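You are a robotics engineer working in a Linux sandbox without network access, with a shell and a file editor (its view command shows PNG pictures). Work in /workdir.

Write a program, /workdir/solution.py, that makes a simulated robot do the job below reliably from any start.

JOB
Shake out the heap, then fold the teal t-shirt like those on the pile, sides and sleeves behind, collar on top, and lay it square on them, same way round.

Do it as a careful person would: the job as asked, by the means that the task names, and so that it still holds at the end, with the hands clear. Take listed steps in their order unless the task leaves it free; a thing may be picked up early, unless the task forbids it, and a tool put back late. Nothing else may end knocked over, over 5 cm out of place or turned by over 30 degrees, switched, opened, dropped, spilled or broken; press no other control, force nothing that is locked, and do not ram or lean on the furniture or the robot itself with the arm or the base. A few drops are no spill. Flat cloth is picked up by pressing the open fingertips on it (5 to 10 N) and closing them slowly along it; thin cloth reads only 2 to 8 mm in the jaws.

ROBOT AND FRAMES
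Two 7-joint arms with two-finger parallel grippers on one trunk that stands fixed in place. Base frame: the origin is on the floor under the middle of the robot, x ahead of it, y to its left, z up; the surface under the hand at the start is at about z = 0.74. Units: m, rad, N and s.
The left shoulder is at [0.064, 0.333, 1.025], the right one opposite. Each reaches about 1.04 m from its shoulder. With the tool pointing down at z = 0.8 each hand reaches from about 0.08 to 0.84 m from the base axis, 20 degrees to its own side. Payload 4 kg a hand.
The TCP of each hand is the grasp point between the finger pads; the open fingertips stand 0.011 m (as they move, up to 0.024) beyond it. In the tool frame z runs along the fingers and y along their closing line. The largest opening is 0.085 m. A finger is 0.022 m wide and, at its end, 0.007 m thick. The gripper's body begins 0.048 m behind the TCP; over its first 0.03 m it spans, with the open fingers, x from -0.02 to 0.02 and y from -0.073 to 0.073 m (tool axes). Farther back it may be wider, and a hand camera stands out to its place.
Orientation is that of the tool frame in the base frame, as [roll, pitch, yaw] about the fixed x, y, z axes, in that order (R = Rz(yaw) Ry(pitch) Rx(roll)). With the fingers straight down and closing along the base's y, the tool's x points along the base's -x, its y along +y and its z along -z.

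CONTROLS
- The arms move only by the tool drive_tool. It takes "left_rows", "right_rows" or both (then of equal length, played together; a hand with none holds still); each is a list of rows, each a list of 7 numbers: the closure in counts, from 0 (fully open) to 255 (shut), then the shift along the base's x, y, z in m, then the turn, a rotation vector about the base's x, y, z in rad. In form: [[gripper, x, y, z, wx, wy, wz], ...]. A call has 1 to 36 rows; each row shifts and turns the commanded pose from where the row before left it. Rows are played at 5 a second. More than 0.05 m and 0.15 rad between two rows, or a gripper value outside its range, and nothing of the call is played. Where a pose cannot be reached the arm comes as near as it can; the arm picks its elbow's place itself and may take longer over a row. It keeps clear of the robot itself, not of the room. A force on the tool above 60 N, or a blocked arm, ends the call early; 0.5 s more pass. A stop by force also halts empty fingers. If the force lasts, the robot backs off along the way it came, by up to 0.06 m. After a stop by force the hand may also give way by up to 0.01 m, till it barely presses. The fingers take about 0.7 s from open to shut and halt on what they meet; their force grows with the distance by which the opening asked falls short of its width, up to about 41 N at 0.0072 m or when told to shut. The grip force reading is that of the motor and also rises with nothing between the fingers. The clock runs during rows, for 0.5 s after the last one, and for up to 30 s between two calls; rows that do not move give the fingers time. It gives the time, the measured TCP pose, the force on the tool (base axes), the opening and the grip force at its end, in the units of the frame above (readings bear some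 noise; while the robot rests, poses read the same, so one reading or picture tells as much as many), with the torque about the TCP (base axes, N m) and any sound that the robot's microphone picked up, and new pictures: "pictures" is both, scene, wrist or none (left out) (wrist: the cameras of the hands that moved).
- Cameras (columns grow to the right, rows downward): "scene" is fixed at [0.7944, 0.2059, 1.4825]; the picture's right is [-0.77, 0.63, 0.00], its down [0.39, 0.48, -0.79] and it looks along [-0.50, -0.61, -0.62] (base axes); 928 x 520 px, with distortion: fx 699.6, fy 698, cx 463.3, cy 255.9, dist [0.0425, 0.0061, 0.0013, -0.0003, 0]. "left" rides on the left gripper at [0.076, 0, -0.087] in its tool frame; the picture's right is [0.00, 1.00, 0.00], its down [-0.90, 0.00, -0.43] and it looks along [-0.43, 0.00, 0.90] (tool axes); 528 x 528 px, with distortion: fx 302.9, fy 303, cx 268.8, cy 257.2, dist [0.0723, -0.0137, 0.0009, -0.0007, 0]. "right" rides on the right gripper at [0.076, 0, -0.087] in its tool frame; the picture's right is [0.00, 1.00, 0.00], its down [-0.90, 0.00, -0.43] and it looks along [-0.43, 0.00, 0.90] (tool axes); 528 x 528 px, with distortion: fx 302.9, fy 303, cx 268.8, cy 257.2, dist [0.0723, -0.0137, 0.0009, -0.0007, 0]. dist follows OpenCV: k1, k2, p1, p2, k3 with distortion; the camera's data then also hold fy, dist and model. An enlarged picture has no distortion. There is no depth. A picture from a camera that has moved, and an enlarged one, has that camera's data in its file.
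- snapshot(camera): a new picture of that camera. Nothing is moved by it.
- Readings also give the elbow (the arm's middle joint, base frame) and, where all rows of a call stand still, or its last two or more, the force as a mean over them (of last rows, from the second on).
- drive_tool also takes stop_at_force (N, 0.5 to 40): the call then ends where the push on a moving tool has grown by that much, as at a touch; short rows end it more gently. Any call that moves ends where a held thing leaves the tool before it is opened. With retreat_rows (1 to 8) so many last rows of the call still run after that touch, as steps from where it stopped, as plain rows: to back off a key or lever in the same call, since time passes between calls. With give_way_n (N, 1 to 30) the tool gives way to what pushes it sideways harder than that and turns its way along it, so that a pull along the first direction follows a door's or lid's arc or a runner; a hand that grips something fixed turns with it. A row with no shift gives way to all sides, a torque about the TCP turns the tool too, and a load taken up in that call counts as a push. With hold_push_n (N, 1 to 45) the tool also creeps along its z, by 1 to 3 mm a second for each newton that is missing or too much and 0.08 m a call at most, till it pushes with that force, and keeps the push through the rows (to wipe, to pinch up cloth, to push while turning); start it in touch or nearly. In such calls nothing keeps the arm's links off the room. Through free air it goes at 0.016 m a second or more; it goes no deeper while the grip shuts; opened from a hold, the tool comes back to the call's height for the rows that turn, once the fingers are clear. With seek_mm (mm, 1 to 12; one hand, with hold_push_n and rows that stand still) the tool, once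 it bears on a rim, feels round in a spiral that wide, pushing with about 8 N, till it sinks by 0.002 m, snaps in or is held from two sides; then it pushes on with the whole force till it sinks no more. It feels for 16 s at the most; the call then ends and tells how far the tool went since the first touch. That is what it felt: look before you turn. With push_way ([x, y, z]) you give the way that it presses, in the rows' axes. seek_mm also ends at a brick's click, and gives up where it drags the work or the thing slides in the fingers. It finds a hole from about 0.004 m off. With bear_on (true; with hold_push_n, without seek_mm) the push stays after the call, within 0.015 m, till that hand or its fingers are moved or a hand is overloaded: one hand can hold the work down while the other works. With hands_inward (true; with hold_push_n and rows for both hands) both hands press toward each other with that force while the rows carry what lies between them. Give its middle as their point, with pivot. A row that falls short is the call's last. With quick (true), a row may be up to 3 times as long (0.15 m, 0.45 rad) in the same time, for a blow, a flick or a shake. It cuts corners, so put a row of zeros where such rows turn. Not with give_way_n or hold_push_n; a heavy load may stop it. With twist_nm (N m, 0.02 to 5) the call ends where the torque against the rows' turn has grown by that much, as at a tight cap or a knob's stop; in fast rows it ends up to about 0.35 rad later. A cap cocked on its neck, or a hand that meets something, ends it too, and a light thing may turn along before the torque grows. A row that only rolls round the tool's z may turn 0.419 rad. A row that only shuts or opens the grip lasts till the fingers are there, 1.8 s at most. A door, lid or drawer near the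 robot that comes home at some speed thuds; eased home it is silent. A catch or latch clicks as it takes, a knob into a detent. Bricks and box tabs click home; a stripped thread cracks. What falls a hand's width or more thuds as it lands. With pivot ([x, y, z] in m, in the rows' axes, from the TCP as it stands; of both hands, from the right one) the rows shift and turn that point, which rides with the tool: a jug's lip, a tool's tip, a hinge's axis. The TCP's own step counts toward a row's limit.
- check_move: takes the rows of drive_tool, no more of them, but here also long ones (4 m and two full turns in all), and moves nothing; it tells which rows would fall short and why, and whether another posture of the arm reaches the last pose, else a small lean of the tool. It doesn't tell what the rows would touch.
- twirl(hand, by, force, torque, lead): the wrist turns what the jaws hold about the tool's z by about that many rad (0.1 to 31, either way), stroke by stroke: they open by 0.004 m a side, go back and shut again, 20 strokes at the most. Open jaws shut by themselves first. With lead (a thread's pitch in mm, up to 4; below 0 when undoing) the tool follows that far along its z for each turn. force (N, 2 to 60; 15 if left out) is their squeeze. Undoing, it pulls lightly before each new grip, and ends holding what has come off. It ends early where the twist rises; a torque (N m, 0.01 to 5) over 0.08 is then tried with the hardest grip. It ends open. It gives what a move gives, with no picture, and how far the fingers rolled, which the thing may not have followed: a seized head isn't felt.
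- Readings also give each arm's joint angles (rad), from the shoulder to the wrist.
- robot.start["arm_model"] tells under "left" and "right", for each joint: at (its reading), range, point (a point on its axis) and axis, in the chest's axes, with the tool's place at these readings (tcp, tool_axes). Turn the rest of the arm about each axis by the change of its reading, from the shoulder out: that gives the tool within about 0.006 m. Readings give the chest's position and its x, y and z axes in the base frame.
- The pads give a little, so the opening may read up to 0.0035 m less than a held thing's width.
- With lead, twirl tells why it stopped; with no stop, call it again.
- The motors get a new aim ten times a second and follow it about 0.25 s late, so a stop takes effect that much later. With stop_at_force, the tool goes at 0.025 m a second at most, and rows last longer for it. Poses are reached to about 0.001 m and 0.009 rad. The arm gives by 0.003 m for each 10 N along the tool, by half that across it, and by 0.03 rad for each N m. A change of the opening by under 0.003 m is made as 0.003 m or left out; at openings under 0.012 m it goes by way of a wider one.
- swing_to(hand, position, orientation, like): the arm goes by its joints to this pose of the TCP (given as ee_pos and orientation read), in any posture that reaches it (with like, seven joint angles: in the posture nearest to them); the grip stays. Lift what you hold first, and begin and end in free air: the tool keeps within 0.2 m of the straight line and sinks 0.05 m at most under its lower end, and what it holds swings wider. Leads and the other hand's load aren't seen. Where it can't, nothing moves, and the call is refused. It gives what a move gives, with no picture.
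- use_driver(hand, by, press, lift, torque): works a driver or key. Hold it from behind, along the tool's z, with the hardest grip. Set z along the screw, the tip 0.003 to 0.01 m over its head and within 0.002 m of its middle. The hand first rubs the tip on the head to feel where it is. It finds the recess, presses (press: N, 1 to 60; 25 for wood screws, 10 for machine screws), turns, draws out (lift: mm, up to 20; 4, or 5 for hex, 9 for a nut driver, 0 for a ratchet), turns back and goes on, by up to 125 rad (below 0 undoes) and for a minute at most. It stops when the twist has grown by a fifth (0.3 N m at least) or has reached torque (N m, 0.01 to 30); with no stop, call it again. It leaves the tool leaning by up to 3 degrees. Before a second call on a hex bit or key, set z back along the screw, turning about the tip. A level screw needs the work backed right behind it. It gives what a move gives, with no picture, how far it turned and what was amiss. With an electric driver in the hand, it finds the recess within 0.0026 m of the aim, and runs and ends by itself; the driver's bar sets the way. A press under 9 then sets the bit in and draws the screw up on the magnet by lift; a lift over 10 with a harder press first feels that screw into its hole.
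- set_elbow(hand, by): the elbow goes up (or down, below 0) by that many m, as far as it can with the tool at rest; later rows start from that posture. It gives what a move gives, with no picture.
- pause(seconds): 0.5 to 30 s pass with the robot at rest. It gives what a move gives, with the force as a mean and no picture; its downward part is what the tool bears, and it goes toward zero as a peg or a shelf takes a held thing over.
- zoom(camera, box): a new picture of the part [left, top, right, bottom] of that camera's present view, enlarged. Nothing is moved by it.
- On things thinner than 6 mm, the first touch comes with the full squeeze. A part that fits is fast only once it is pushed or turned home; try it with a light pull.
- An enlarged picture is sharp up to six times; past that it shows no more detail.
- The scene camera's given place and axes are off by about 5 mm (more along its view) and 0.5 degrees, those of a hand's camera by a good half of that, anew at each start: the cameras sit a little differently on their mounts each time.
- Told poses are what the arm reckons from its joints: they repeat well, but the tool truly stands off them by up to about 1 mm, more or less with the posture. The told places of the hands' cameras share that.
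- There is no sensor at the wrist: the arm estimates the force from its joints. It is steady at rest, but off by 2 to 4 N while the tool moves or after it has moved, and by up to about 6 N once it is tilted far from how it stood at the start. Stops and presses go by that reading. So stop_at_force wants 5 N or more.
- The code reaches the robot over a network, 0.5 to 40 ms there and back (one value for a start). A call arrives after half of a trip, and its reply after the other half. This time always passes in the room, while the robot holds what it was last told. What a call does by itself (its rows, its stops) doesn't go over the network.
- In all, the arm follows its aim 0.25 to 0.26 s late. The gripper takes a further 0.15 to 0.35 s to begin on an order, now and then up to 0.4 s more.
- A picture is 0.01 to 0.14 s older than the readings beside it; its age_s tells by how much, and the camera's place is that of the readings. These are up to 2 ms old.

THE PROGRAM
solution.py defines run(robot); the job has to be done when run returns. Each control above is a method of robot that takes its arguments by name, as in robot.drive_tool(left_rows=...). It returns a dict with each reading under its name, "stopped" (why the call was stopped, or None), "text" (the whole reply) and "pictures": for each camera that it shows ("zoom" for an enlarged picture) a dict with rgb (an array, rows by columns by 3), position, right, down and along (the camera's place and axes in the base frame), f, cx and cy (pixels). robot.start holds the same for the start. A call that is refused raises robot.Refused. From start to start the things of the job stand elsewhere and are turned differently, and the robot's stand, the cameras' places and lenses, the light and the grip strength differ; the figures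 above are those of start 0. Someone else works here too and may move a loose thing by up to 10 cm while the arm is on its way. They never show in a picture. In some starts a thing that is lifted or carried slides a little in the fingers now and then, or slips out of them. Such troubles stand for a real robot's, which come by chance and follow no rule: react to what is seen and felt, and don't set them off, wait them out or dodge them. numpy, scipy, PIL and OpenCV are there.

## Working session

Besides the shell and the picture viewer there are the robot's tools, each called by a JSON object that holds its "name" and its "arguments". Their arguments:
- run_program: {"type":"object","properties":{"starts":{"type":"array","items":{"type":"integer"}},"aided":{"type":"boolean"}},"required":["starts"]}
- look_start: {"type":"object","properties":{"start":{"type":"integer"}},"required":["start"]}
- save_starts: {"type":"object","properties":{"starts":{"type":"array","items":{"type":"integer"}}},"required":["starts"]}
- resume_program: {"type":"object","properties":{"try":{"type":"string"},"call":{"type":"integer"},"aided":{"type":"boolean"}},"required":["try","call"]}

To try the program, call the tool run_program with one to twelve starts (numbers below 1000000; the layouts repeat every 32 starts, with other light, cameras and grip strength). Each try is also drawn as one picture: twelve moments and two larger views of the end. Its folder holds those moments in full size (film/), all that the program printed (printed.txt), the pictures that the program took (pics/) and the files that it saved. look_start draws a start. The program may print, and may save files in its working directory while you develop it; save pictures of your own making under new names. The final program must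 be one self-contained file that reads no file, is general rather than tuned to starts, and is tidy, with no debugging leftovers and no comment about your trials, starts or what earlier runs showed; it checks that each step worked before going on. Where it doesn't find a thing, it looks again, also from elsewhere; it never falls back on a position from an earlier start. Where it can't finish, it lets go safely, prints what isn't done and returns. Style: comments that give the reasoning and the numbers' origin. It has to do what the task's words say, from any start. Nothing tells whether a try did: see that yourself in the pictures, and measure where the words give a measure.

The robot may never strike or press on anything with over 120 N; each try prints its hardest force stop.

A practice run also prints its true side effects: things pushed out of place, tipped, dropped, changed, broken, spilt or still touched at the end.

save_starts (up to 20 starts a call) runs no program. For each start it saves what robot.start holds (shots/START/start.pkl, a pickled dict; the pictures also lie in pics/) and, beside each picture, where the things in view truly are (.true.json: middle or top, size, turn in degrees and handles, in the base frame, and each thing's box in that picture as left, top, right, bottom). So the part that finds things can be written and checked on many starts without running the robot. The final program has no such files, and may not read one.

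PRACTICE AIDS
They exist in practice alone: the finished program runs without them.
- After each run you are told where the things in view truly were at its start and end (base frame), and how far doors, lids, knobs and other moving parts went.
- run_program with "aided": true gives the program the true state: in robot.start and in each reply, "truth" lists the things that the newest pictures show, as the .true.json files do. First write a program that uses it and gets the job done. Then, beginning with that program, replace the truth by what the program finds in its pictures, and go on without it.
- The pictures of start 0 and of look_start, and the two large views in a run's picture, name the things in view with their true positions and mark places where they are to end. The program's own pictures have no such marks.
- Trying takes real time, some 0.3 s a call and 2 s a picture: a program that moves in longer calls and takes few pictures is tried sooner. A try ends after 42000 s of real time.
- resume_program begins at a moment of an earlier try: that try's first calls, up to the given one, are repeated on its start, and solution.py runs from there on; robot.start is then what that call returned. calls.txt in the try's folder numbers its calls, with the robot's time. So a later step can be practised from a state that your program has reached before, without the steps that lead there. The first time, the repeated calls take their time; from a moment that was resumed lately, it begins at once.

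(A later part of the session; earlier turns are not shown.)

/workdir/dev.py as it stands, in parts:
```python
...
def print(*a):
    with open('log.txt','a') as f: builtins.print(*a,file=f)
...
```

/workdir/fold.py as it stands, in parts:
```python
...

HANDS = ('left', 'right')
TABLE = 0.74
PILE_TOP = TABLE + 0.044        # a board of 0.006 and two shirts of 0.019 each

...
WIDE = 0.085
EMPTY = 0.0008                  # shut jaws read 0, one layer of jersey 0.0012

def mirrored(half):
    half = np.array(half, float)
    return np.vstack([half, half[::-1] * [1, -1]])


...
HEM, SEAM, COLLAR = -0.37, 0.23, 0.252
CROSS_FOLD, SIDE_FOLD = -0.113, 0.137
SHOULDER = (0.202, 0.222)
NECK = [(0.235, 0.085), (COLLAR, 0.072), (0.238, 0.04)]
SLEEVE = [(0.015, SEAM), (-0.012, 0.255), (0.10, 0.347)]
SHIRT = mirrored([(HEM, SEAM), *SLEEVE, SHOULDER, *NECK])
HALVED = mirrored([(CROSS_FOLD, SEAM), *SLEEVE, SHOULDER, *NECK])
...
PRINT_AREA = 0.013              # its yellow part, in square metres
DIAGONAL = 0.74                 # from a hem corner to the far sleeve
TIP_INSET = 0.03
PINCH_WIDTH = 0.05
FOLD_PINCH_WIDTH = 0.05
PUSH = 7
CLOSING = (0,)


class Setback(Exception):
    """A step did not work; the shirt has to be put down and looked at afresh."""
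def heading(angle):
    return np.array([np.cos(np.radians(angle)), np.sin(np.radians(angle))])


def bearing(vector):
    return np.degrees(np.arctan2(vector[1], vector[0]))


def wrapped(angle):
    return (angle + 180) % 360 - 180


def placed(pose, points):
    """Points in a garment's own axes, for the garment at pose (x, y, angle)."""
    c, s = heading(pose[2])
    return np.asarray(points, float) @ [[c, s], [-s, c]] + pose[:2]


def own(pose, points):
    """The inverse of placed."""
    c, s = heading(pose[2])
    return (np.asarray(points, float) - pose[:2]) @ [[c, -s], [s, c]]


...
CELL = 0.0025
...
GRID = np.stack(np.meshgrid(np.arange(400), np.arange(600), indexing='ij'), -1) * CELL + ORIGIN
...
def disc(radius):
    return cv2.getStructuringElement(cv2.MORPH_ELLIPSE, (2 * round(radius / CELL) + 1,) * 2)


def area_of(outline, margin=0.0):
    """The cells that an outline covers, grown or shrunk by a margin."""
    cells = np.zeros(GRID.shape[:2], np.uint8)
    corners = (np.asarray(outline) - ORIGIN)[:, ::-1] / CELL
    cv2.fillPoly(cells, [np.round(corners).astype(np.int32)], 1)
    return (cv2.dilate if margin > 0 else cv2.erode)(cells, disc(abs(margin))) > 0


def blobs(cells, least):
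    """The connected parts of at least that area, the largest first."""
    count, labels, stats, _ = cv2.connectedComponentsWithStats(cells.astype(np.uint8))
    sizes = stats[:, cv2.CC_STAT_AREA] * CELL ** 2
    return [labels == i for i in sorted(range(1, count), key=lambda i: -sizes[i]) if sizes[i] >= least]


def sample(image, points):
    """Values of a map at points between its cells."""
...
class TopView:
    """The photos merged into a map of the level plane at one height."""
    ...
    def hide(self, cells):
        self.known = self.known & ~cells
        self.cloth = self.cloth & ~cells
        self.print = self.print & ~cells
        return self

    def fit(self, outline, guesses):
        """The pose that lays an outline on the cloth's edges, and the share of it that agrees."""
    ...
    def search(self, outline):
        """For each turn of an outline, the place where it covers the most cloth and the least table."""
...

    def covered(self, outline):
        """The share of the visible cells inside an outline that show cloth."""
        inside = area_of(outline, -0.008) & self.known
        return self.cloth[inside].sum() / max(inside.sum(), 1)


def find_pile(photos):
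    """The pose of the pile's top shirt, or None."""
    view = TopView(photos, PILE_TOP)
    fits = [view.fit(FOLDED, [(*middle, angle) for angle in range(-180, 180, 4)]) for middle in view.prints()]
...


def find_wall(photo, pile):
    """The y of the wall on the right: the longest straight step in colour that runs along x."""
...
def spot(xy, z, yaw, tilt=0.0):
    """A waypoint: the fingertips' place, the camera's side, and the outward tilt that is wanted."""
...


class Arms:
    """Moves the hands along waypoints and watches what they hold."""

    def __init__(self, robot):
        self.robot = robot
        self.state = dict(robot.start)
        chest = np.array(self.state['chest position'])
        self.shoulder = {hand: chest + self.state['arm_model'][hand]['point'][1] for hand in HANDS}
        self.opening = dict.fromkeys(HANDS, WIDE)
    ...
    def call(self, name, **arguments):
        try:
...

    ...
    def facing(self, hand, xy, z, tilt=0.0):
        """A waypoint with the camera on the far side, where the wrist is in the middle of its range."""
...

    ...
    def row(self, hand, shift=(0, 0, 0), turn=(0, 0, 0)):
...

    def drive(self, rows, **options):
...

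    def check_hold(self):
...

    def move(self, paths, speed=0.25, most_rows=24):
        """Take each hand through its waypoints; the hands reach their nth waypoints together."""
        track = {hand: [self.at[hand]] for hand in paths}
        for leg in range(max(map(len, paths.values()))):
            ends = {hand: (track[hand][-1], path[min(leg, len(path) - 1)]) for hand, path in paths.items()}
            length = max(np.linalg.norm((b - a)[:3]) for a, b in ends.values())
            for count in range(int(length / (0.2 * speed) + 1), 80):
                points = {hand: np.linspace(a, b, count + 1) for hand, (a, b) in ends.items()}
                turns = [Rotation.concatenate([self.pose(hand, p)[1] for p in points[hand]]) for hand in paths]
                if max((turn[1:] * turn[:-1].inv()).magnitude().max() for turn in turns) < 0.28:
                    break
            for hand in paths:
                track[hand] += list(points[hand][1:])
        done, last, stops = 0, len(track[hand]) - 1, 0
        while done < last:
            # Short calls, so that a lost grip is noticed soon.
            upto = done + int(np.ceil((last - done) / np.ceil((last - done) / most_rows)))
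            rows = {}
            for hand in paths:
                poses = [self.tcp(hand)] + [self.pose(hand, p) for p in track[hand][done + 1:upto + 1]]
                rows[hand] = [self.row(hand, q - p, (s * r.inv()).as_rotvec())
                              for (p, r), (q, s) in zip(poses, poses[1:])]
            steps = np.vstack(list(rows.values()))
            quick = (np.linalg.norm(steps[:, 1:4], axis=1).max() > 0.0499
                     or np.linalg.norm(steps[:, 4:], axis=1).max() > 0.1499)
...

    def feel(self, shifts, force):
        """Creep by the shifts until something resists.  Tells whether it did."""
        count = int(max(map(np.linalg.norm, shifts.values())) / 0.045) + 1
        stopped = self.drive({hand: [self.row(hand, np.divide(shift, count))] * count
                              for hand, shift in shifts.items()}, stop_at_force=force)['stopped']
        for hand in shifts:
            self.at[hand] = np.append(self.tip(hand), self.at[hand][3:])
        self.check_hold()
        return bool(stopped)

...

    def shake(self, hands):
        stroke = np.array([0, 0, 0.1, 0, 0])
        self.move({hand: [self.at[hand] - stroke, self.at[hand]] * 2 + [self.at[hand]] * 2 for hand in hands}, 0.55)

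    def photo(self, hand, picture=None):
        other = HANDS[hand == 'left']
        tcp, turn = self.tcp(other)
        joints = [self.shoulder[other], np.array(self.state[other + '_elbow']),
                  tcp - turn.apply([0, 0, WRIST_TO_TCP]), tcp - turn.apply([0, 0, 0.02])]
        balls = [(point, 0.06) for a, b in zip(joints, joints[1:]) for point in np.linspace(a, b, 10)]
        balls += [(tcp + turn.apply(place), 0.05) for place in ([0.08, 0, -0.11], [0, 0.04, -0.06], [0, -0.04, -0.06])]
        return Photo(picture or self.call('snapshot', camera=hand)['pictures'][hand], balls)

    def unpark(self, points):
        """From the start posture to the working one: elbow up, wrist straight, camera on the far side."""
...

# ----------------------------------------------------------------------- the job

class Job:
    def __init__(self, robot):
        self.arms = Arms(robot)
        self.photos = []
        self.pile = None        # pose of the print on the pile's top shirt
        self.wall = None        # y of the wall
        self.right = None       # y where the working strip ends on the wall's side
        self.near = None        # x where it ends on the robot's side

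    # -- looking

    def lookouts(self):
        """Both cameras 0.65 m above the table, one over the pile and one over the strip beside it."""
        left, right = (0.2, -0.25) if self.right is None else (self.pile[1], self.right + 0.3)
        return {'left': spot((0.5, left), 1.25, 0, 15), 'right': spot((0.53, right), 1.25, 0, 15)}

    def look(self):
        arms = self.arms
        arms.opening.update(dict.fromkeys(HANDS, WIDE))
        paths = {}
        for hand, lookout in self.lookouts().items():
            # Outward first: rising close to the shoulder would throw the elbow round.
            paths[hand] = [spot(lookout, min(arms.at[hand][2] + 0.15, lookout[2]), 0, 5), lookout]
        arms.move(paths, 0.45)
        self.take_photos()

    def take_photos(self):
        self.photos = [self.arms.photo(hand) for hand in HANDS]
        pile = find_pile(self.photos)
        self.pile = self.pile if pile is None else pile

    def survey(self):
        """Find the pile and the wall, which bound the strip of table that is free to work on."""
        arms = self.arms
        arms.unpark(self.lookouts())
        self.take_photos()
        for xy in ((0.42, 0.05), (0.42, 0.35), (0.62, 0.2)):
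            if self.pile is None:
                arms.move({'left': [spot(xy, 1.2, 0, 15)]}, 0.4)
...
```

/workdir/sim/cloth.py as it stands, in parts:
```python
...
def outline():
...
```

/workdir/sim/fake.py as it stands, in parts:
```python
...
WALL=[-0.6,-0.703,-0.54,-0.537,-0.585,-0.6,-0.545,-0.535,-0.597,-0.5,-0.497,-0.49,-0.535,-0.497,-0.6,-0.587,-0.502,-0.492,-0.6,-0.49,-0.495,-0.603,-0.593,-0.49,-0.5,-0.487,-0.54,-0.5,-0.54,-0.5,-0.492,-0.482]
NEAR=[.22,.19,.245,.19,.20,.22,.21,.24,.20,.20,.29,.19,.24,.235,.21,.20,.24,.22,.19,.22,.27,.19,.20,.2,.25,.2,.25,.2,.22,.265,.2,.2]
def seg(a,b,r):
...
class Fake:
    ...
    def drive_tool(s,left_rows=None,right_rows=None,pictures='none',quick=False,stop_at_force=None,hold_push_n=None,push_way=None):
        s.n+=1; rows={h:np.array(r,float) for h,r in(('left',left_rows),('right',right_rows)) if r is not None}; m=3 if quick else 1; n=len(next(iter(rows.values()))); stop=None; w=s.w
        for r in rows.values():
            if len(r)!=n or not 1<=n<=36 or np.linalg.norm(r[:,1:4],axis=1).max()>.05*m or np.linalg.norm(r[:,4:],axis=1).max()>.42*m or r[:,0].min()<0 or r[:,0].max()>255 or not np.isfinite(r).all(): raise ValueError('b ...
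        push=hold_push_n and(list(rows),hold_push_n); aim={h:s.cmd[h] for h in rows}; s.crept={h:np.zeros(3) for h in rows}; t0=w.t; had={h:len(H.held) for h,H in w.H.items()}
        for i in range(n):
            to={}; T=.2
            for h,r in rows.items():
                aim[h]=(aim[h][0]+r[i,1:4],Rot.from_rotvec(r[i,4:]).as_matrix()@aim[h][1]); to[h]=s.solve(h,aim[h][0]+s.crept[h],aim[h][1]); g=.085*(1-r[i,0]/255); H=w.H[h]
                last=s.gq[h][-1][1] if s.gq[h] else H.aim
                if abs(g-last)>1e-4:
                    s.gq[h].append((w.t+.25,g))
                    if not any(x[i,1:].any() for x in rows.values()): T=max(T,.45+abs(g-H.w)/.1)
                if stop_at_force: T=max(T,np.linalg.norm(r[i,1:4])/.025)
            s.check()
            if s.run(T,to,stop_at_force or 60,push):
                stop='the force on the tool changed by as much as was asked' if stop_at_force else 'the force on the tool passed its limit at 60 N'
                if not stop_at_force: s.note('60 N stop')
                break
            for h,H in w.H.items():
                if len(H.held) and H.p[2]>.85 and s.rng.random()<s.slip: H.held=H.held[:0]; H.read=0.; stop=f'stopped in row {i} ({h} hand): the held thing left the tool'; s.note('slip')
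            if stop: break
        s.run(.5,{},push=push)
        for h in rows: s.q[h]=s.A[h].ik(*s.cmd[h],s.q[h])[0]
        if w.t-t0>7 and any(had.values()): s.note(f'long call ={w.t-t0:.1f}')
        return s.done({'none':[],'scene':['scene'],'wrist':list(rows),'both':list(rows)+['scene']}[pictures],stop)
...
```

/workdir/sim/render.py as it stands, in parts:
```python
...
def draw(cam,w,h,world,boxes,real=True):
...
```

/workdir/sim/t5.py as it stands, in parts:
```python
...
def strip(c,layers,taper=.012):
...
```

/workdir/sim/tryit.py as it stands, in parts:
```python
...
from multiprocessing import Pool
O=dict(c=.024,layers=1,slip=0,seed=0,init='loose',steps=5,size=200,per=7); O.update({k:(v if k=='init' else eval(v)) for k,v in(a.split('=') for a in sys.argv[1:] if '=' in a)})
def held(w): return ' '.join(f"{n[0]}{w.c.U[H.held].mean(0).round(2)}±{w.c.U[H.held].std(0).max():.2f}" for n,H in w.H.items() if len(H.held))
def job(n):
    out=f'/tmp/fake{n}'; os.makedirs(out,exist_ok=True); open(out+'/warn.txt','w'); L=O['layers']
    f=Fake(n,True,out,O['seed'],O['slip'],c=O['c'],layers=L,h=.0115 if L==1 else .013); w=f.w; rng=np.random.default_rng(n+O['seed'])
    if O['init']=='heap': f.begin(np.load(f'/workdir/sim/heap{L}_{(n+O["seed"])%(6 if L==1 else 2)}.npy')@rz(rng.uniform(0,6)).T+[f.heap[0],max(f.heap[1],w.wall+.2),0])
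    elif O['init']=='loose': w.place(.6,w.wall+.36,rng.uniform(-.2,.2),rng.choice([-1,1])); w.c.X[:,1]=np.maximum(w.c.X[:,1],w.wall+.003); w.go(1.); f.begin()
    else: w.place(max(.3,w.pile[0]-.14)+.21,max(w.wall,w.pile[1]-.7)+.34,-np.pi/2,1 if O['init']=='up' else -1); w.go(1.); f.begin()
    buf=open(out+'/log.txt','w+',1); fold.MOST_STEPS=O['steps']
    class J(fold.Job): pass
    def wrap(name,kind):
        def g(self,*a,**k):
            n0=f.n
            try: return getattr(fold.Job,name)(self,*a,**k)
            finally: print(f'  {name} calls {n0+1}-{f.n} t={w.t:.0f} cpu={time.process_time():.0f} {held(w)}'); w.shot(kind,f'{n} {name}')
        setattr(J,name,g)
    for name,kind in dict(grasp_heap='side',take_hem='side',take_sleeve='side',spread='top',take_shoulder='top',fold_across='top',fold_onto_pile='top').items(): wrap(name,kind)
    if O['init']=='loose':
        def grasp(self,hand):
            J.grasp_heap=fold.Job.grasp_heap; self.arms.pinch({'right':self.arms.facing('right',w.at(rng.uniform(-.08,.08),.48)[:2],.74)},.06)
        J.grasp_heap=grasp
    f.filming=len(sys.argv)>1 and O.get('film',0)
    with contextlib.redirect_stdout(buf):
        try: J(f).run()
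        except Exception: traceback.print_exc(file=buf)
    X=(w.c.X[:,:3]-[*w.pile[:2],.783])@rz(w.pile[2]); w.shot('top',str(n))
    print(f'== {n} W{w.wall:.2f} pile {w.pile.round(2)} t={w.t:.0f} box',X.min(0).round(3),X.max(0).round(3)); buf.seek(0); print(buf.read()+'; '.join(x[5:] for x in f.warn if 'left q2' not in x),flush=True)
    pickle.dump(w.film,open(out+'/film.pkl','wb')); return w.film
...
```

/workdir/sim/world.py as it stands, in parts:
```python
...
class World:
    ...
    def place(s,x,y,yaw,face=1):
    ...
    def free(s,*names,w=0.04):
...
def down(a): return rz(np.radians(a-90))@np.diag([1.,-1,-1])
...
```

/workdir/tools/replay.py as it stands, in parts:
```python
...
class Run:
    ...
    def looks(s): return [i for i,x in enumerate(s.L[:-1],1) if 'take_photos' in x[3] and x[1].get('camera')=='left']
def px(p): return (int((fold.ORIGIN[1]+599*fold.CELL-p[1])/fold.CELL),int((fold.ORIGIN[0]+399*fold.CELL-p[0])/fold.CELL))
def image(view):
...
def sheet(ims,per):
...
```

```bash
cd /workdir; cp fold.py v/fold_011.py; python - <<'E'
s=open('fold.py').read()
a=s.index('class Arms:'); b=s.index('# ----------------------------------------------------------------------- the job')
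arms=s[a:b]
arms=arms.replace("def move(self, paths, speed=0.25, most_rows=24):","def move(self, paths, speed=0.25):").replace("(last - done) / most_rows","(last - done) / MOST_ROWS")
i=arms.index("    def feel(self"); j=arms.index("    def shake(self")
arms=arms[:i]+'''    def still(self, hands, rows=1, **options):
        """Work the fingers or press, with no shift of the hands' own."""
        stopped = self.drive({hand: [self.row(hand)] * rows for hand in hands}, **options)['stopped']
        return stopped

    def open(self, hands, opening=WIDE):
        self.opening.update(dict.fromkeys(hands, opening))
        self.holding -= set(hands)
        self.still(hands)

    def shut(self, hands):
        """Shut the fingers and check that they hold cloth."""
        self.opening.update(dict.fromkeys(hands, 0))
        for _ in range(3):
            # Rows that stand still would wait long for cloth to stop giving; these rise by a hair.
            self.drive({hand: [self.row(hand, (0, 0, 0.0003))] * 4 for hand in hands})
            if max(self.state[hand + '_width'] for hand in hands) < 0.011:
                break
        self.holding |= set(hands)
        self.check_hold()

    def pinch(self, targets, opening, unsure=0.0):
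        """Pick up flat cloth: press the open fingertips on it at the targets and close them along it.

        Where something may stand higher than the targets, by unsure, the hands feel their way down.
        """
        self.opening.update(dict.fromkeys(targets, opening))
        paths = {}
        for hand, point in targets.items():
            # The fingertips draw back as they open, and tilted ones touch with an edge first.
            slant = np.linalg.norm(self.pose(hand, point)[1].apply([0, 0, 1])[:2])
            gap = 0.0105 - 0.013 * (opening / WIDE) ** 2 + 0.011 * slant + unsure
            paths[hand] = [point + [0, 0, gap + height, 0, 0] for height in (0.08, 0.04, 0.012, 0)]
        self.move(paths, 0.4)
        if unsure:
            count = int(unsure / 0.03) + 1
            self.drive({hand: [self.row(hand, (0, 0, -unsure / count))] * count for hand in targets}, stop_at_force=7)
        press = dict(hold_push_n=PUSH, push_way=[0, 0, -1])
        for _ in range(8):
            self.still(targets, 4, **press)
            if min(self.state[hand + '_contact_force'][2] for hand in targets) < PUSH - 3.5:
                continue
            self.opening.update({hand: min(0.013, self.opening[hand]) for hand in targets})
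            if not self.still(targets, 1, **press):
                break
            # Fingers that stick and slip read as a dropped thing; press again from where they stand.
            self.opening.update({hand: max(self.state[hand + '_width'], 0.013) for hand in targets})
        else:
            raise Setback('the fingers found nothing to press on')
        for hand in targets:
            self.at[hand] = np.append(self.tip(hand), self.at[hand][3:])
        self.shut(targets)

    def release(self, hands):
        """Open only a little, so that the fingers don't push the cloth about, and rise."""
        self.open(hands, 0.035)
        self.move({hand: [self.at[hand] + [0, 0, 0.1, 0, 0]] for hand in hands})

'''+arms[j:]
arms=arms.replace('''        stopped = self.drive({hand: [self.row(hand)] * rows for hand in hands}, **options)['stopped']
        return stopped
''','''        return self.drive({hand: [self.row(hand)] * rows for hand in hands}, **options)['stopped']
''').replace("other = HANDS[hand == 'left']","other = OTHER[hand]")
head=s[:a].replace("HANDS = ('left', 'right')\n","HANDS = ('left', 'right')\nOTHER = {'left': 'right', 'right': 'left'}\n")
head=head.replace("""TIP_INSET = 0.03
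PINCH_WIDTH = 0.05
FOLD_PINCH_WIDTH = 0.05
PUSH = 7
CLOSING = (0,)
""","""TIP_INSET = 0.03
PINCH_WIDTH = 0.05
FOLD_PINCH_WIDTH = 0.05
PUSH = 9
OVERLAY = 0.05
HALVED_TURN = -20
""").replace("EMPTY = 0.0008 ","MOST_ROWS = 11                  # short calls, so that a lost grip is noticed soon\nEMPTY = 0.0008 ")
head=head.replace("""SLEEVE = [(0.015, SEAM), (-0.012, 0.255), (0.10, 0.347)]""","""SLEEVE_TIP = (0.10, 0.347)
SLEEVE = [(0.015, SEAM), (-0.012, 0.255), SLEEVE_TIP]""")
head=head.replace('''    def covered(self, outline):''','''    def clearance(self):
        """How far each cell lies from bare table."""
        return cv2.distanceTransform((self.cloth | ~self.known).astype(np.uint8), cv2.DIST_L2, 5) * CELL

    def covered(self, outline):''')
arms=arms.replace("            # Short calls, so that a lost grip is noticed soon.\n","")
job='''# ----------------------------------------------------------------------- the job

class Job:
    def __init__(self, robot):
        self.arms = Arms(robot)
        self.photos = []
        self.pile = None        # pose of the print on the pile's top shirt
        self.wall = None        # y of the wall
        self.right = None       # y where the working strip ends on the wall's side
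        self.near = None        # x where it ends on the robot's side

    # -- looking

    def lookouts(self):
        """Both cameras 0.65 m above the table, one over the pile and one over the strip beside it."""
        left, right = (0.2, -0.25) if self.right is None else (self.pile[1], self.right + 0.26)
        return {'left': spot((0.5, left), 1.25, 0, 15), 'right': spot((0.53, right), 1.25, 0, 12)}

    def look(self):
        arms = self.arms
        arms.opening.update(dict.fromkeys(HANDS, WIDE))
        paths = {}
        for hand, lookout in self.lookouts().items():
            # Outward first: rising close to the shoulder would throw the elbow round.
            paths[hand] = [spot(lookout, min(arms.at[hand][2] + 0.15, lookout[2]), 0, 5), lookout]
        arms.move(paths, 0.45)
        self.take_photos()

    def take_photos(self):
        self.photos = [self.arms.photo(hand) for hand in HANDS]

    def update_pile(self):
        """Follow the pile if it has been moved; where the shirt hides it, it is taken to have stayed."""
        pile = find_pile(self.photos)
        if pile is not None and (self.pile is None or np.linalg.norm((pile - self.pile)[:2]) < 0.13):
            self.pile = pile

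    def survey(self):
        """Find the pile and the wall, which bound the strip of table that is free to work on."""
        arms = self.arms
        arms.unpark(self.lookouts())
        for xy in (None, (0.42, 0.05), (0.42, 0.35), (0.62, 0.2)):
            if xy:
                arms.move({'left': [spot(xy, 1.2, 0, 15)]}, 0.4)
            self.take_photos()
            self.update_pile()
            if self.pile is not None:
                break
        else:
            raise LookupError('the pile of folded shirts was not found')
        wall = find_wall(self.photos[1], self.pile)
        # If it isn't seen, allow no more room than the shirt needs.
        self.wall = self.pile[1] - 0.66 if wall is None else wall
        # Farther from the pile than 0.70 the left arm could not help.
        self.right = max(self.wall, self.pile[1] - 0.70)
        # The pile stands at the table's edge, and the hands come no nearer than 0.26.
        self.near = max(0.26, self.pile[0] - 0.17)

    def pile_area(self, margin):
        """The pile with its board and the shirt below, which stand out by up to 0.015."""
        return area_of(placed(self.pile, mirrored([(-0.12, 0.153), (0.27, 0.153)])), margin)

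    def by_pile(self, xy, margin):
        return sample(self.pile_area(margin), [xy])[0] > 0.5

    def shirt_view(self, photos, height=TABLE + 0.004):
        """The map without the pile, which has the shirt's colour, and with the shirt as its only cloth."""
        view = TopView(photos, height).hide(self.pile_area(0.015))
        # Seen at a slant, the pile's top also hides or mimics cloth beside it.
        corners = np.c_[placed(self.pile, mirrored([(-0.12, 0.15), (0.26, 0.15)])), np.full(4, PILE_TOP)]
        for photo in photos:
            stretch = (photo.eye[2] - height) / (photo.eye[2] - PILE_TOP)
            view.hide(area_of((photo.eye + (corners - photo.eye) * stretch)[:, :2], 0.005))
        parts = blobs(view.cloth, 0.004)
        if not parts:
            raise Setback('the shirt is not in view')
        view.hide(view.cloth & ~parts[0])
        return view

    def pinchable(self, view, margin):
        """The points of cloth, that far from its edge, where the open fingers have room and table under them."""
        room = ~self.pile_area(0.03) & (GRID[..., 1] > self.wall + 0.085) & (GRID[..., 0] > self.near + 0.01)
        points = GRID[view.cloth & room & (view.clearance() > margin)]
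        if not len(points):
            raise Setback('no part of the shirt can be pinched')
        return points

    def nearest(self, view, xy, margin):
        points = self.pinchable(view, margin)
        return points[np.linalg.norm(points - xy, axis=1).argmin()]

    # -- taking hold

    def pinch(self, targets, opening=PINCH_WIDTH):
        """Near the pile a finger might come down on its edge."""
        near_pile = any(self.by_pile(point[:2], 0.06) for point in targets.values())
        self.arms.pinch(targets, opening, PILE_TOP - TABLE if near_pile else 0)

    def take_extreme(self, hand, direction, watch):
        """Pinch the tip of cloth that reaches farthest in a direction.  After a miss, look again."""
        arms = self.arms
        for tries_left in (2, 1, 0):
            arms.opening[hand] = WIDE
            if np.linalg.norm(arms.at[hand] - watch) > 0.01:
                arms.move({hand: [watch]}, 0.4)
            view = self.shirt_view([arms.photo(hand)], TABLE + 0.008)
            points = GRID[cv2.morphologyEx(view.cloth.astype(np.uint8), cv2.MORPH_OPEN, disc(0.005)) > 0]
            tip = points[np.argmax(points @ direction)]
            # Half-way round a small arc about the tip lies the middle of the cloth behind it.
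            inset = TIP_INSET + 0.008 * (2 - tries_left)
            arc = points[abs(np.linalg.norm(points - tip, axis=1) - inset) < CELL]
            inward = arc.mean(0) - tip if len(arc) else -direction
            xy = self.nearest(view, tip + inset * heading(bearing(inward)), 0)
            if OTHER[hand] in arms.holding and np.linalg.norm(xy - arms.at[OTHER[hand]][:2]) < 0.17:
                raise Setback('the tip lies too close to the hand that holds the shirt')
            try:
                return self.pinch({hand: arms.facing(hand, xy, TABLE)})
            except Setback:
                if not tries_left:
                    raise

    def waiting(self):
        """Where each hand is out of the other's way."""
        return {'left': [spot((0.5, self.pile[1] + 0.08), 1.15, -30, 15)],
                'right': [spot((0.68, self.right + 0.11), 1.15, 0, 15)]}

    def grasp(self):
        """The right hand takes the shirt, however it lies."""
        arms = self.arms

        def thickest(view):
            # The open hand is 0.073 wide on either side.
            depth = view.clearance() * view.cloth * np.where(GRID[..., 1] < self.wall + 0.11, 1e-3, 1)
            return np.maximum(GRID[depth > 0.9 * depth.max()].mean(0), [0.3, self.wall + 0.11])

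        view = self.shirt_view(self.photos, TABLE + 0.06)
        if view.cloth.sum() * CELL ** 2 < 0.08:
            # Look again from close by, since the heap may have been moved meanwhile.
            arms.move({**self.waiting(), 'right': [arms.facing('right', thickest(view), 1.02, 20)]}, 0.4)
            xy = thickest(self.shirt_view([arms.photo('right')], TABLE + 0.06))
            # So small a heap stands about 0.14 high: shut the fingers in its top layers.
            arms.move({'right': [arms.facing('right', xy, TABLE + height) for height in (0.18, 0.08)]}, 0.3)
            try:
                return arms.shut(['right'])
            except Setback:
                self.look()
        # A shirt that lies loose is taken by the part that stands out most, so that one corner hangs lowest.
        view = self.shirt_view(self.photos)
        points, middle = self.pinchable(view, 0.01), GRID[view.cloth].mean(0)
        reach = np.linalg.norm(points - arms.shoulder['right'][:2], axis=1)
        xy = points[np.argmax(np.linalg.norm(points - middle, axis=1) - 3 * np.maximum(reach - 0.85, 0))]
        watch = arms.facing('right', np.maximum(xy - [0.05, 0], [0.42, self.wall + 0.12]), 1.05, 15)
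        arms.move({**self.waiting(), 'right': [watch]}, 0.4)
        self.take_extreme('right', heading(bearing(xy - middle)), watch)

    # -- shaking out

    def trail(self, holder, depth):
        """Shake the shirt, which hangs by about depth, and trail it onto the table; the other hand takes
        the tip that hung lowest.  Tells whether the two hands now hold the ends of a diagonal."""
        arms, taker = self.arms, OTHER[holder]
        # Each arm draws away from the robot and off to its own side, which leaves the tip free.
        x, y, angle = {'left': (0.48, 0.33, 28), 'right': (0.55, 0.45, -44)}[holder]
        start, way = np.array([x, self.right + y]), heading(angle)
        top = np.array([0.56, self.right + 0.45])
        arms.opening[taker] = WIDE
        arms.move({taker: self.waiting()[taker],
                   holder: [arms.facing(holder, (arms.at[holder][:2] + top) / 2, 1.15, 20)]})
        arms.move({holder: [arms.facing(holder, top, TABLE + DIAGONAL + 0.07)]}, 0.35)
        arms.shake([holder])
        # Friction holds trailing cloth in a catenary, so the hand goes sideways farther than down.
        path = [arms.facing(holder, start + distance * way, TABLE + depth - drop)
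                for distance, drop in ((0, 0), (0.22, 0.11), (0.45, 0.29))]
        watch = arms.facing(taker, start + 0.04 * way, 1.05, 20)
        arms.move({holder: path, taker: [arms.at[taker]] * 2 + [watch]})
        self.take_extreme(taker, -way, watch)
        # Only the whole diagonal touches down early enough to lie this far behind the hand.
        behind = np.linalg.norm((arms.at[holder] - arms.at[taker])[:2])
        print(f'tip {behind:.3f} behind')
        return depth == DIAGONAL and behind > 0.345

    def span(self):
        return self.arms.at['left'][:3] - self.arms.at['right'][:3]

    def carry(self, line, speed=0.25):
        """Move the held line; each entry gives the right hand's xy, the bearing of the left hand from
        it, and the height.  Both hands turn with the line, and their distance stays."""
        arms, span = self.arms, self.span()
        paths = {hand: [] for hand in HANDS}
        for xy, angle, height in line:
            for hand, distance in zip(HANDS, (np.linalg.norm(span), 0)):
                at = xy + distance * heading(angle)
                z = max(TABLE + height, PILE_TOP + 0.02 if self.by_pile(at, 0.04) else 0)
                paths[hand].append(spot(at, z, arms.at[hand][3] + wrapped(angle - bearing(span))))
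        arms.move(paths, speed)

    def lay(self, span, depth, y, end):
        """Lift the shirt by both hands, span apart, so that it hangs by depth, shake it and draw it flat
        onto the table.  The right hand goes along y and ends at x = end, with the shirt behind it."""
        arms = self.arms
        # Cloth doesn't slide, so the draw must be as long as the hang and the bend where it lands.
        shoulder = arms.shoulder['left']
        reach = shoulder[0] + np.sqrt(1.03 ** 2 - (y + span - shoulder[1]) ** 2 - (TABLE + depth - shoulder[2]) ** 2)
        far = min(end + depth + 0.04, reach)
        paths = {}
        for hand, offset in zip(HANDS, (span, 0)):
            top = spot((min(far, 0.82), y + offset), TABLE + depth + 0.12, -10)
            paths[hand] = [arms.at[hand] * 0.7 + top * 0.3 + [0, 0, 0.05, 0, 0], top]
        arms.move(paths, 0.35)
        arms.shake(HANDS)
        self.carry([((far, y), 90, depth + 0.02)])
        self.carry([((far + share * (end - far), y), 90, height)
                    for share, height in ((0.3, 0.77 * depth), (0.73, 0.33 * depth), (1, 0.05))])

    def lay_flat(self):
        """From a hem corner in the left hand and that side's sleeve in the right: 0.45 apart, 0.65 deep."""
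        self.lay(max(np.linalg.norm(self.span()), 0.44), 0.65, self.right + 0.14, self.near)
        self.arms.release(HANDS)

    def take_sleeve(self):
        """The shirt lies doubled on its diagonal.  Leave the right hand with a sleeve, and tell whether
        the left hand holds the hem corner of that side."""
        arms = self.arms
        ends = {hand: arms.at[hand][:2] for hand in HANDS}
        arms.release(['right'])
        arms.opening['right'] = WIDE
        watch = spot((ends['right'][0] + 0.33, self.right + 0.36), 1.15, 0, 20)
        arms.move({'right': [spot((0.5, self.right + 0.2), 1.0, 0), watch]}, 0.4)
        # Only the part with the collar and the free sleeve shows its true outline.
        view = self.shirt_view([arms.photo('right')]).hide(GRID[..., 0] < ends['right'][0] + 0.2)
        fits = []
        for hand, side in zip(HANDS, (1, -1)):
            # If this hand had the hem corner, the shirt's axis lies 39 degrees off the draw.
            guesses = [(*(ends[hand] + (dx, dy) - placed((0, 0, -side * angle), (HEM, side * SEAM))), -side * angle)
                       for angle in range(24, 58, 5) for dx in np.arange(-0.12, 0.05, 0.02)
                       for dy in np.arange(-0.08, 0.09, 0.02)]
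            fits.append((view.fit(SHIRT, guesses)[1], side))
        agreement, side = max(fits)
        print('sleeve fits', np.round(fits, 2).tolist())
        paired = agreement > 0.45 and side == 1
        if not paired:
            arms.release(['left'])
            arms.move({'left': self.waiting()['left']}, 0.4)
        if agreement > 0.45:
            self.take_extreme('right', heading(45 * side), watch)
        else:
            # A second part was caught with the first tip; the later tip is the cleaner one.
            self.take_extreme('right', heading(-115), spot((0.45, self.right + 0.2), 1.05, 0))
        return paired

    def shake_out(self):
        """From a hold of the right hand to the shirt lying spread, with its collar to the right."""
        # From a point near the collar it hangs by 0.58; the trail allows for 0.1 more or less.
        holder, depth = 'right', 0.58
        for _ in range(5):
            if self.trail(holder, depth):
                # The trailed cloth has 0.08 or more of slack.  Doubled on the diagonal it hangs by 0.46.
                span = min(np.linalg.norm(self.span()) + 0.06, 0.64)
                self.lay(span, 0.46, self.right + 0.105, max(self.near + 0.02, self.pile[0] - 0.11))
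                if self.take_sleeve():
                    return self.lay_flat()
                holder = 'right'
            else:
                self.arms.open([holder])
                holder = OTHER[holder]
            depth = DIAGONAL
        raise Setback('no corner of the shirt was caught')

    def side_holds(self, view, pose, side):
        """Where to pinch the hem corner and the sleeve of one side of the spread shirt, if they show."""
        wanted = placed(pose, [(HEM + 0.025, side * (SEAM - 0.025)), (SLEEVE_TIP[0] - 0.005, side * 0.315)])
        holds = [self.nearest(view, xy, 0.017) for xy in wanted]
        # The pile may lie under the hem corner; a hold some way up the side seam will do then.
        if np.linalg.norm(holds[0] - wanted[0]) < 0.15 and np.linalg.norm(holds[1] - wanted[1]) < 0.06:
            return {hand: self.arms.facing(hand, xy, TABLE) for hand, xy in zip(HANDS, holds)}

    # -- folding

    def fold_across(self, view, pose):
        """Lift the shirt by both side seams on the cross fold and draw it down with the collar half on top."""
        arms = self.arms
        middle = placed(pose, (CROSS_FOLD, 0))
        targets = {}
        for hand, side in zip(HANDS, (1, -1)):
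            line = middle + side * np.outer(np.arange(0.12, 0.27, CELL), heading(pose[2] + 90))
            cloth = np.flatnonzero(sample(view.cloth, line) > 0.5)
            if not len(cloth):
                raise Setback('a side seam is not where the outline has it')
            xy = line[cloth[-1]] - side * 0.025 * heading(pose[2] + 90)
            # The fingers close across the fold, unless the hand has to tilt: then they must close level.
            near = np.linalg.norm(xy - arms.shoulder[hand][:2]) < 0.68
            targets[hand] = spot(xy, TABLE, pose[2] + 90) if near else arms.facing(hand, xy, TABLE)
        self.pinch(targets)
        # The collar ends turned to the right, which brings the right side fold within both hands' reach.
        way, angle, length = heading(HALVED_TURN), HALVED_TURN + 90, COLLAR - CROSS_FOLD
        span = np.linalg.norm(self.span())
        end = np.array([max(self.near + 0.03, 0.31), self.right + 0.265])
        start = np.array([0.74, self.right + 0.105])
        pivot = start + span * heading(angle)
        turning = [(pivot - span * heading(a), a, length + 0.06) for a in (25, 48, angle)]
        self.carry([(arms.at['right'][:2] + [0.03, 0], bearing(self.span()), 0.2)] + turning)
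        self.carry([(start, angle, length)])
        # Once the hem touches, the hands go sideways farther than down, to draw it out flat underneath.
        self.carry([(start + share * (end - start), angle, height)
                    for share, height in ((0.22, 0.26), (0.6, 0.17), (0.95, 0.045), (1, 0.02))])
        arms.release(HANDS)

    def fold_onto_pile(self, view, pose):
        """Lift the halved shirt by its right side fold and lower it onto the pile in a zigzag."""
        arms = self.arms
        # The second hand still has the hem under it, which would hang askew otherwise.
        holds = {'left': CROSS_FOLD + 0.022, 'right': CROSS_FOLD + 0.22}
        self.pinch({hand: spot(placed(pose, (x, -SIDE_FOLD)), TABLE + 0.003, pose[2]) for hand, x in holds.items()},
                   FOLD_PINCH_WIDTH)

        def follow(frames):
            arms.move({hand: [spot(placed(frame, (x, y)), z, frame[2]) for frame, y, z in frames]
                       for hand, x in holds.items()})

        # Half of the gathered cloth stands above the fingertips; the rest of the width hangs below them.
        pleat = FOLD_PINCH_WIDTH / 2
        hang = SIDE_FOLD + SLEEVE_TIP[1] - pleat
        top = PILE_TOP + 0.006
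        pile = self.pile + np.append(heading(self.pile[2]) * (-0.109 - CROSS_FOLD - 0.003), 0)
        between = (pose + pile) / 2 + [0.05, 0, 0]
        landing = 2 * SIDE_FOLD - SLEEVE_TIP[1] + 0.01
        # Peel it off the table in an arc, until it hangs free.
        follow([(pose, -SIDE_FOLD + 0.02, TABLE + 0.15), (pose + [0.05, 0, 0], -0.02, TABLE + 0.33),
                (between, landing, top + hang + 0.04), (pile, landing, top + hang + 0.04)])
        arms.call('pause', seconds=0.5)
        # The far side lands first and is laid out past the left fold; coming back rolls that fold into place.
        follow([(pile, landing, top + hang - 0.02), (pile, 0.06, top + hang - 0.11),
                (pile, SIDE_FOLD + OVERLAY, top + 0.235)])
        follow([(pile, 0.07, top + 0.18), (pile, -SIDE_FOLD + pleat + 0.03, top + 0.06),
                (pile, -SIDE_FOLD + pleat, top + 0.02)])
        arms.release(HANDS)

    # -- the whole

    def step(self):
        """Look at the shirt and do what its state calls for.  Tells whether it now lies on the pile."""
        self.update_pile()
        view = self.shirt_view(self.photos)
        prints = view.prints()
        if prints:
            pose, agreement = view.fit(HALVED, [(*prints[0], angle) for angle in range(-180, 180, 4)])
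            hem_shows = view.covered(placed(pose, mirrored([(CROSS_FOLD - 0.1, 0.2), (CROSS_FOLD - 0.03, 0.2)])))
            print(f'halved at {pose.round(3)}, outline {agreement:.2f}, hem {hem_shows:.2f}, print {np.round(prints, 3)}')
            if agreement > 0.4 and hem_shows < 0.3 and abs(pose[2] - HALVED_TURN) < 25:
                self.fold_onto_pile(view, pose)
                return True
        pose, agreement = view.fit(SHIRT, view.search(SHIRT))
        pose[2] = wrapped(pose[2])
        body = view.covered(placed(pose, mirrored([(HEM, SEAM), SHOULDER])))
        print(f'shirt at {pose.round(3)}, outline {agreement:.2f}, body {body:.2f}, print {np.round(prints, 3)}')
        holds = None
        if abs(pose[2] + 80) < 30 and body > 0.8:
            near, far = (self.side_holds(view, pose, side) for side in (-1, 1))
            face_up = view.print.sum() * CELL ** 2 > 0.2 * PRINT_AREA
            sleeve = view.covered(placed(pose, np.array([*SLEEVE, SHOULDER]) * [1, -1]))
            print(f'face up {face_up}, near sleeve {sleeve:.2f}, near {near}, far {far}')
            if prints and body > 0.85 and sleeve > 0.4:
                self.fold_across(view, np.append(prints[0], pose[2]))
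                return False
            # Laid again from its near side the shirt keeps its face up, from the far side it turns over.
            holds = (near or far) if face_up else (far or near)
        if holds:
            self.pinch(holds)
            self.lay_flat()
        else:
            self.grasp()
            self.shake_out()
        return False

    def let_go(self):
        """Put down what is still held, in the middle of the strip."""
        arms = self.arms
        if len(arms.holding) == 2:
            arms.open(['right'])
        for hand in sorted(arms.holding):
            try:
                arms.opening[OTHER[hand]] = WIDE
                arms.move({OTHER[hand]: self.waiting()[OTHER[hand]]}, 0.4)
                arms.move({hand: [arms.facing(hand, (0.6, self.right + 0.33), TABLE + height) for height in (0.5, 0.2)]})
            except Setback:
                pass
            arms.open([hand])

    def run(self):
        self.survey()
        for _ in range(MOST_STEPS):
            try:
                finished = self.step()
                self.look()
                if finished:
                    return
            except Setback as setback:
                print('setback:', setback)
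                self.let_go()
                self.look()
        print('not done: the shirt could not be folded onto the pile')


MOST_STEPS = 7


def run(robot):
    try:
        Job(robot).run()
    except (LookupError, Setback) as reason:
        print('not done:', reason)
'''
open('fold.py','w').write(head+arms+job)
t=open('sim/tryit.py').read()
t=t.replace("dict(grasp_heap='side',take_hem='side',take_sleeve='side',spread='top',take_shoulder='top',fold_across='top',fold_onto_pile='top')","dict(grasp='side',trail='top',lay='top',take_sleeve='top',fold_across='top',fold_onto_pile='top')")
t=t.replace("def grasp(self,hand):\n            J.grasp_heap=fold.Job.grasp_heap;","def grasp(self):\n            J.grasp=fold.Job.grasp;").replace("J.grasp_heap=grasp","J.grasp=grasp")
t=t.replace("O=dict(c=.024,","O=dict(mu=.6,mus=.45,c=.024,").replace("c=O['c'],layers=L","c=O['c'],mu=O['mu'],mus=O['mus'],layers=L")
t=t.replace("def held(w)","for k in O:\n    if k.isupper(): setattr(fold,k,O[k])\ndef held(w)")
t=t.replace("w.place(max(.3,w.pile[0]-.14)+.21,max(w.wall,w.pile[1]-.7)+.34,-np.pi/2,","w.place(max(.26,w.pile[0]-.17)+.27,max(w.wall,w.pile[1]-.7)+.345,-np.radians(77),")
open('sim/tryit.py','w').write(t)
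f=open('sim/fake.py').read()
f=f.replace("NEAR=[.22,.19,.245,.19,.20,.22,.21,.24,.20,.20,.29,.19,.24,.235,.21,.20,.24,.22,.19,.22,.27,.19,.20,.2,.25,.2,.25,.2,.22,.265,.2,.2]","NEAR=[min((.195,.243,.295),key=lambda e:abs(e-x-.005)) for x in[.22,.19,.245,.19,.20,.22,.21,.24,.20,.20,.29,.19,.24,.235,.21,.20,.24,.22,.19,.22,.27,.19,.20,.2,.25,.2,.25,.2,.22,.265,.2,.2]]")
f=f.replace("w.t-t0>7 and any(had.values())","w.t-t0>3.1 and s.n>3")
open('sim/fake.py','w').write(f)
E
cd sim; time python tryit.py steps=3 mu=.9 mus=.7 size=225 per=6 1 31
```

```text
== 31 W-0.48 pile [ 0.44  0.3  -0.1 ] t=137 box [-0.183 -0.143 -0.004] [0.192 0.159 0.036]
shirt at [ 0.656 -0.11   9.165], outline 0.93, body 1.00, print []
tip 0.301 behind
  trail calls 10-19 t=33 cpu=19 l[0.21 0.02]±0.01 r[0.03 0.48]±0.01
tip 0.412 behind
  trail calls 21-30 t=50 cpu=38 l[0.21 0.02]±0.01 r[-0.24  0.54]±0.02
  lay calls 31-35 t=59 cpu=47 l[0.21 0.02]±0.01 r[-0.24  0.54]±0.02
sleeve fits [[0.47, 1.0], [0.39, -1.0]]
  take_sleeve calls 36-52 t=81 cpu=61 l[0.21 0.02]±0.01 r[0.29 0.47]±0.01
  lay calls 53-58 t=93 cpu=70 l[0.21 0.02]±0.01 r[0.29 0.47]±0.01
halved at [  0.51   -0.102 -81.564], outline 0.69, hem 1.00, print [[ 0.51  -0.106]]
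shirt at [  0.511  -0.102 -81.636], outline 0.83, body 0.99, print [[ 0.51  -0.106]]
face up True, near sleeve 1.00, near {'left': array([  0.2725    ,   0.1325    ,   0.74      , -43.94218064,
         0.        ]), 'right': array([ 0.2725    , -0.2425    ,  0.74      , 21.70609815,  0.        ])}, far {'left': array([  0.6625    ,   0.225     ,   0.74      , -10.34940779,
         0.        ]), 'right': array([ 0.8375    , -0.15      ,  0.74      , 12.89407922,  0.        ])}
  fold_across calls 64-74 t=115 cpu=84 
halved at [  0.476   0.043 -19.435], outline 0.79, hem 0.00, print [[0.477 0.04 ]]
  fold_onto_pile calls 78-88 t=135 cpu=104 
37: right q2 =0.01; 60: right q2 =-0.01; 83: left cam right wrist =0.022
== 1 W-0.70 pile [0.44 0.06 0.02] t=161 box [-0.187 -0.14  -0.016] [0.177 0.16  0.052]
halved at [ 0.659 -0.342  0.512], outline 0.60, hem 1.00, print [[ 0.658 -0.343]]
shirt at [ 0.661 -0.342  0.293], outline 0.91, body 1.00, print [[ 0.658 -0.343]]
tip 0.305 behind
  trail calls 10-19 t=34 cpu=19 l[-0.19  0.02]±0.01 r[-0.06  0.48]±0.01
tip 0.261 behind
  trail calls 21-30 t=51 cpu=37 l[-0.19  0.02]±0.01 r[0.03 0.59]±0.03
tip 0.190 behind
  trail calls 32-41 t=69 cpu=55 l[0.21 0.  ]±0.01 r[0.03 0.59]±0.03
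tip 0.384 behind
  trail calls 43-52 t=86 cpu=73 l[0.21 0.  ]±0.01 r[-0.23  0.54]±0.02
  lay calls 53-57 t=95 cpu=83 l[0.21 0.  ]±0.01 r[-0.23  0.54]±0.02
sleeve fits [[0.8, 1.0], [0.38, -1.0]]
  take_sleeve calls 58-66 t=105 cpu=88 l[0.21 0.  ]±0.01 r[0.3  0.48]±0.01
  lay calls 67-72 t=117 cpu=99 l[0.21 0.  ]±0.01 r[0.3  0.48]±0.01
halved at [  0.512  -0.308 -71.832], outline 0.41, hem 1.00, print [[ 0.512 -0.329]]
shirt at [  0.516  -0.316 -75.811], outline 0.41, body 0.95, print [[ 0.512 -0.329]]
face up True, near sleeve 0.96, near {'left': array([  0.2725   ,  -0.13     ,   0.74     , -65.7394313,   0.       ]), 'right': array([  0.2725    ,  -0.485     ,   0.74      , -35.00460241,
         0.        ])}, far None
  fold_across calls 78-88 t=139 cpu=113 
halved at [  0.468  -0.215 -18.403], outline 0.72, hem 0.00, print [[ 0.476 -0.229]]
  fold_onto_pile calls 92-102 t=159 cpu=132 
99: left cam right wrist =0.023
real	2m20.666s
user	3m57.992s
sys	0m0.563s
```

View /workdir/v/a.png

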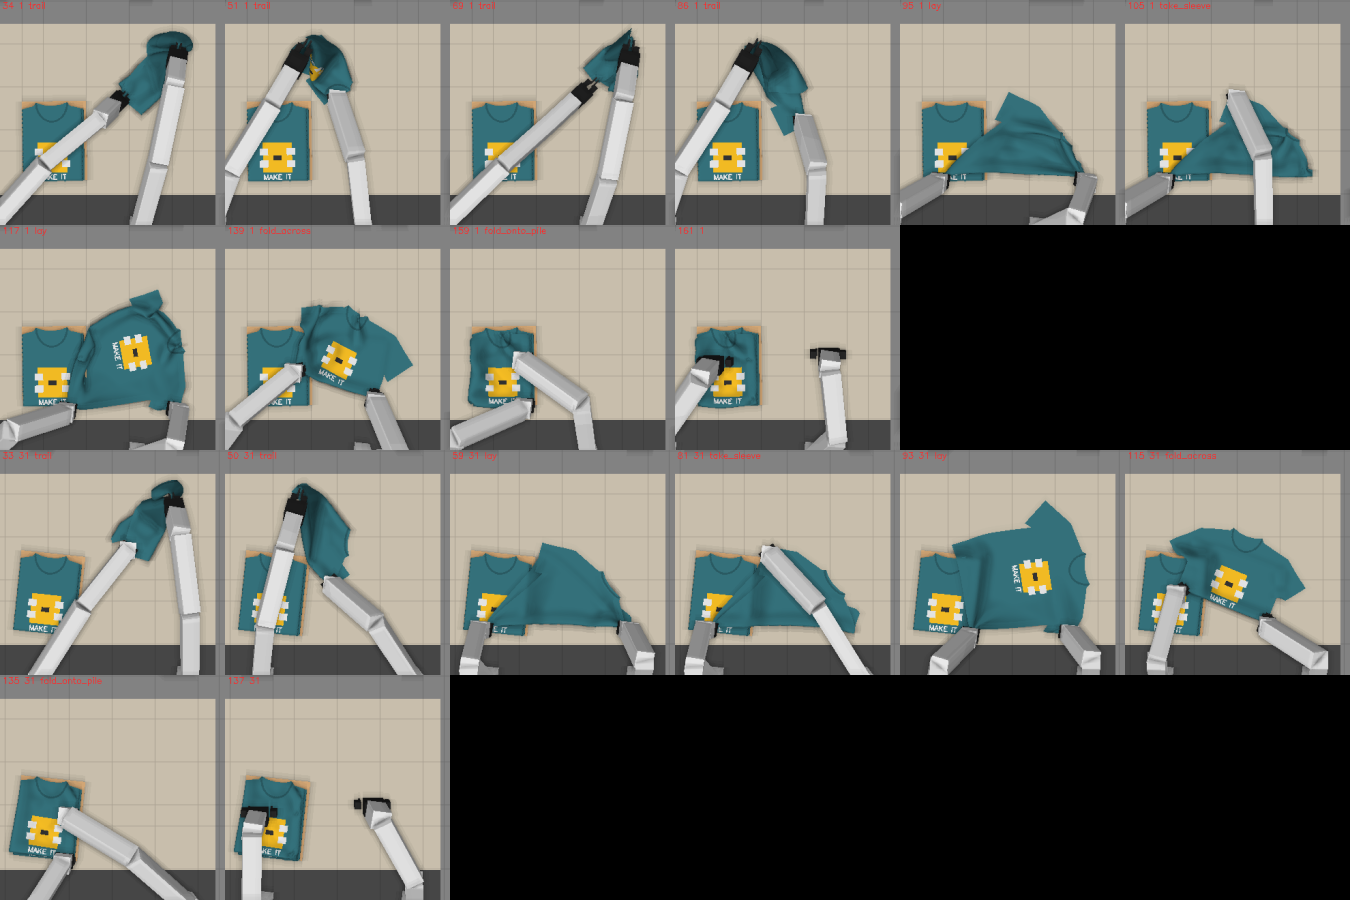

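```bash
cd /workdir/tools; cat > q.py <<'E'
from replay import *
from fold import *
import time
ims=[]
for name,n in (('5',40),('16',38),('9',42),('2',71),('31',38),('10',60),('19',41),('23',39),('27',42),('1',39)):
    R=Run('011_start'+name)
    if R.L[n-1][0]!='snapshot': n=[i for i,x in enumerate(R.L,1) if x[0]=='snapshot' and 'shoulder' in x[3]][0]
    J=Job.__new__(Job); l=R.looks()[0]; J.pile=find_pile([R.photo(l),R.photo(l+1)])
    k=max(i for i in range(n) if R.L[i][3].startswith('move<carry')); A=R.arms(k+1); ends={h:A.tip(h)[:2] for h in HANDS}
    t=time.time()
    view=J.shirt_view([R.photo(n)]).hide(GRID[...,0]<ends['right'][0]+0.15); fits=[]
    im=image(view)
    for hand,side in zip(HANDS,(1,-1)):
        guesses=[(*(ends[hand]+(dx,dy)-placed((0,0,-side*angle),(HEM,side*SEAM))),-side*angle) for angle in range(24,58,5) for dx in np.arange(-.12,.05,.02) for dy in np.arange(-.08,.09,.02)]
        p,a=view.fit(SHIRT,guesses); fits.append((round(a,2),p.round(2).tolist(),(placed(p,(HEM,side*SEAM))-ends[hand]).round(2).tolist()))
        cv2.polylines(im,[np.array([px(q) for q in placed(p,SHIRT)])],True,(0,255,0) if side>0 else(0,0,255),1)
    print(name,fits,round(time.time()-t,2)); ims.append(im[30:380,70:570])
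sheet([cv2.resize(i,None,fx=.7,fy=.7,interpolation=cv2.INTER_AREA) for i in ims],4)
E
python q.py
```

```text
5 [(np.float64(0.66), [0.49, -0.1, -36.13], [-0.01, 0.01]), (np.float64(0.34), [0.54, 0.05, 2.3], [-0.16, 0.19])] 0.24
16 [(np.float64(0.5), [0.53, -0.11, -33.86], [-0.0, 0.03]), (np.float64(0.37), [0.57, 0.01, 4.31], [-0.13, 0.13])] 0.25
9 [(np.float64(0.64), [0.44, 0.03, -30.2], [-0.07, 0.05]), (np.float64(0.41), [0.46, 0.2, 14.14], [-0.14, 0.14])] 0.24
2 [(np.float64(0.61), [0.46, -0.18, -35.55], [-0.06, -0.03]), (np.float64(0.49), [0.49, 0.01, 17.85], [-0.14, 0.1])] 0.23
31 [(np.float64(0.75), [0.34, -0.03, -44.26], [-0.07, 0.06]), (np.float64(0.26), [0.36, -0.02, 83.44], [0.24, -0.14])] 0.24
10 [(np.float64(0.66), [0.43, -0.04, -48.65], [-0.06, 0.09]), (np.float64(0.26), [0.45, -0.01, 74.44], [0.16, -0.15])] 0.25
19 [(np.float64(0.5), [0.26, 0.01, -74.65], [0.06, 0.17]), (np.float64(0.32), [0.31, -0.03, 85.5], [0.19, -0.07])] 0.24
23 [(np.float64(0.56), [0.21, 0.01, -71.55], [0.01, 0.16]), (np.float64(0.33), [0.27, -0.02, 90.05], [0.2, -0.07])] 0.27
27 [(np.float64(0.48), [0.24, 0.08, -77.82], [0.08, 0.21]), (np.float64(0.44), [0.19, -0.11, 89.8], [0.12, -0.18])] 0.27
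1 [(np.float64(0.61), [0.38, -0.3, -62.78], [0.1, 0.07]), (np.float64(0.27), [0.34, 0.03, 37.58], [-0.13, 0.16])] 0.26
```

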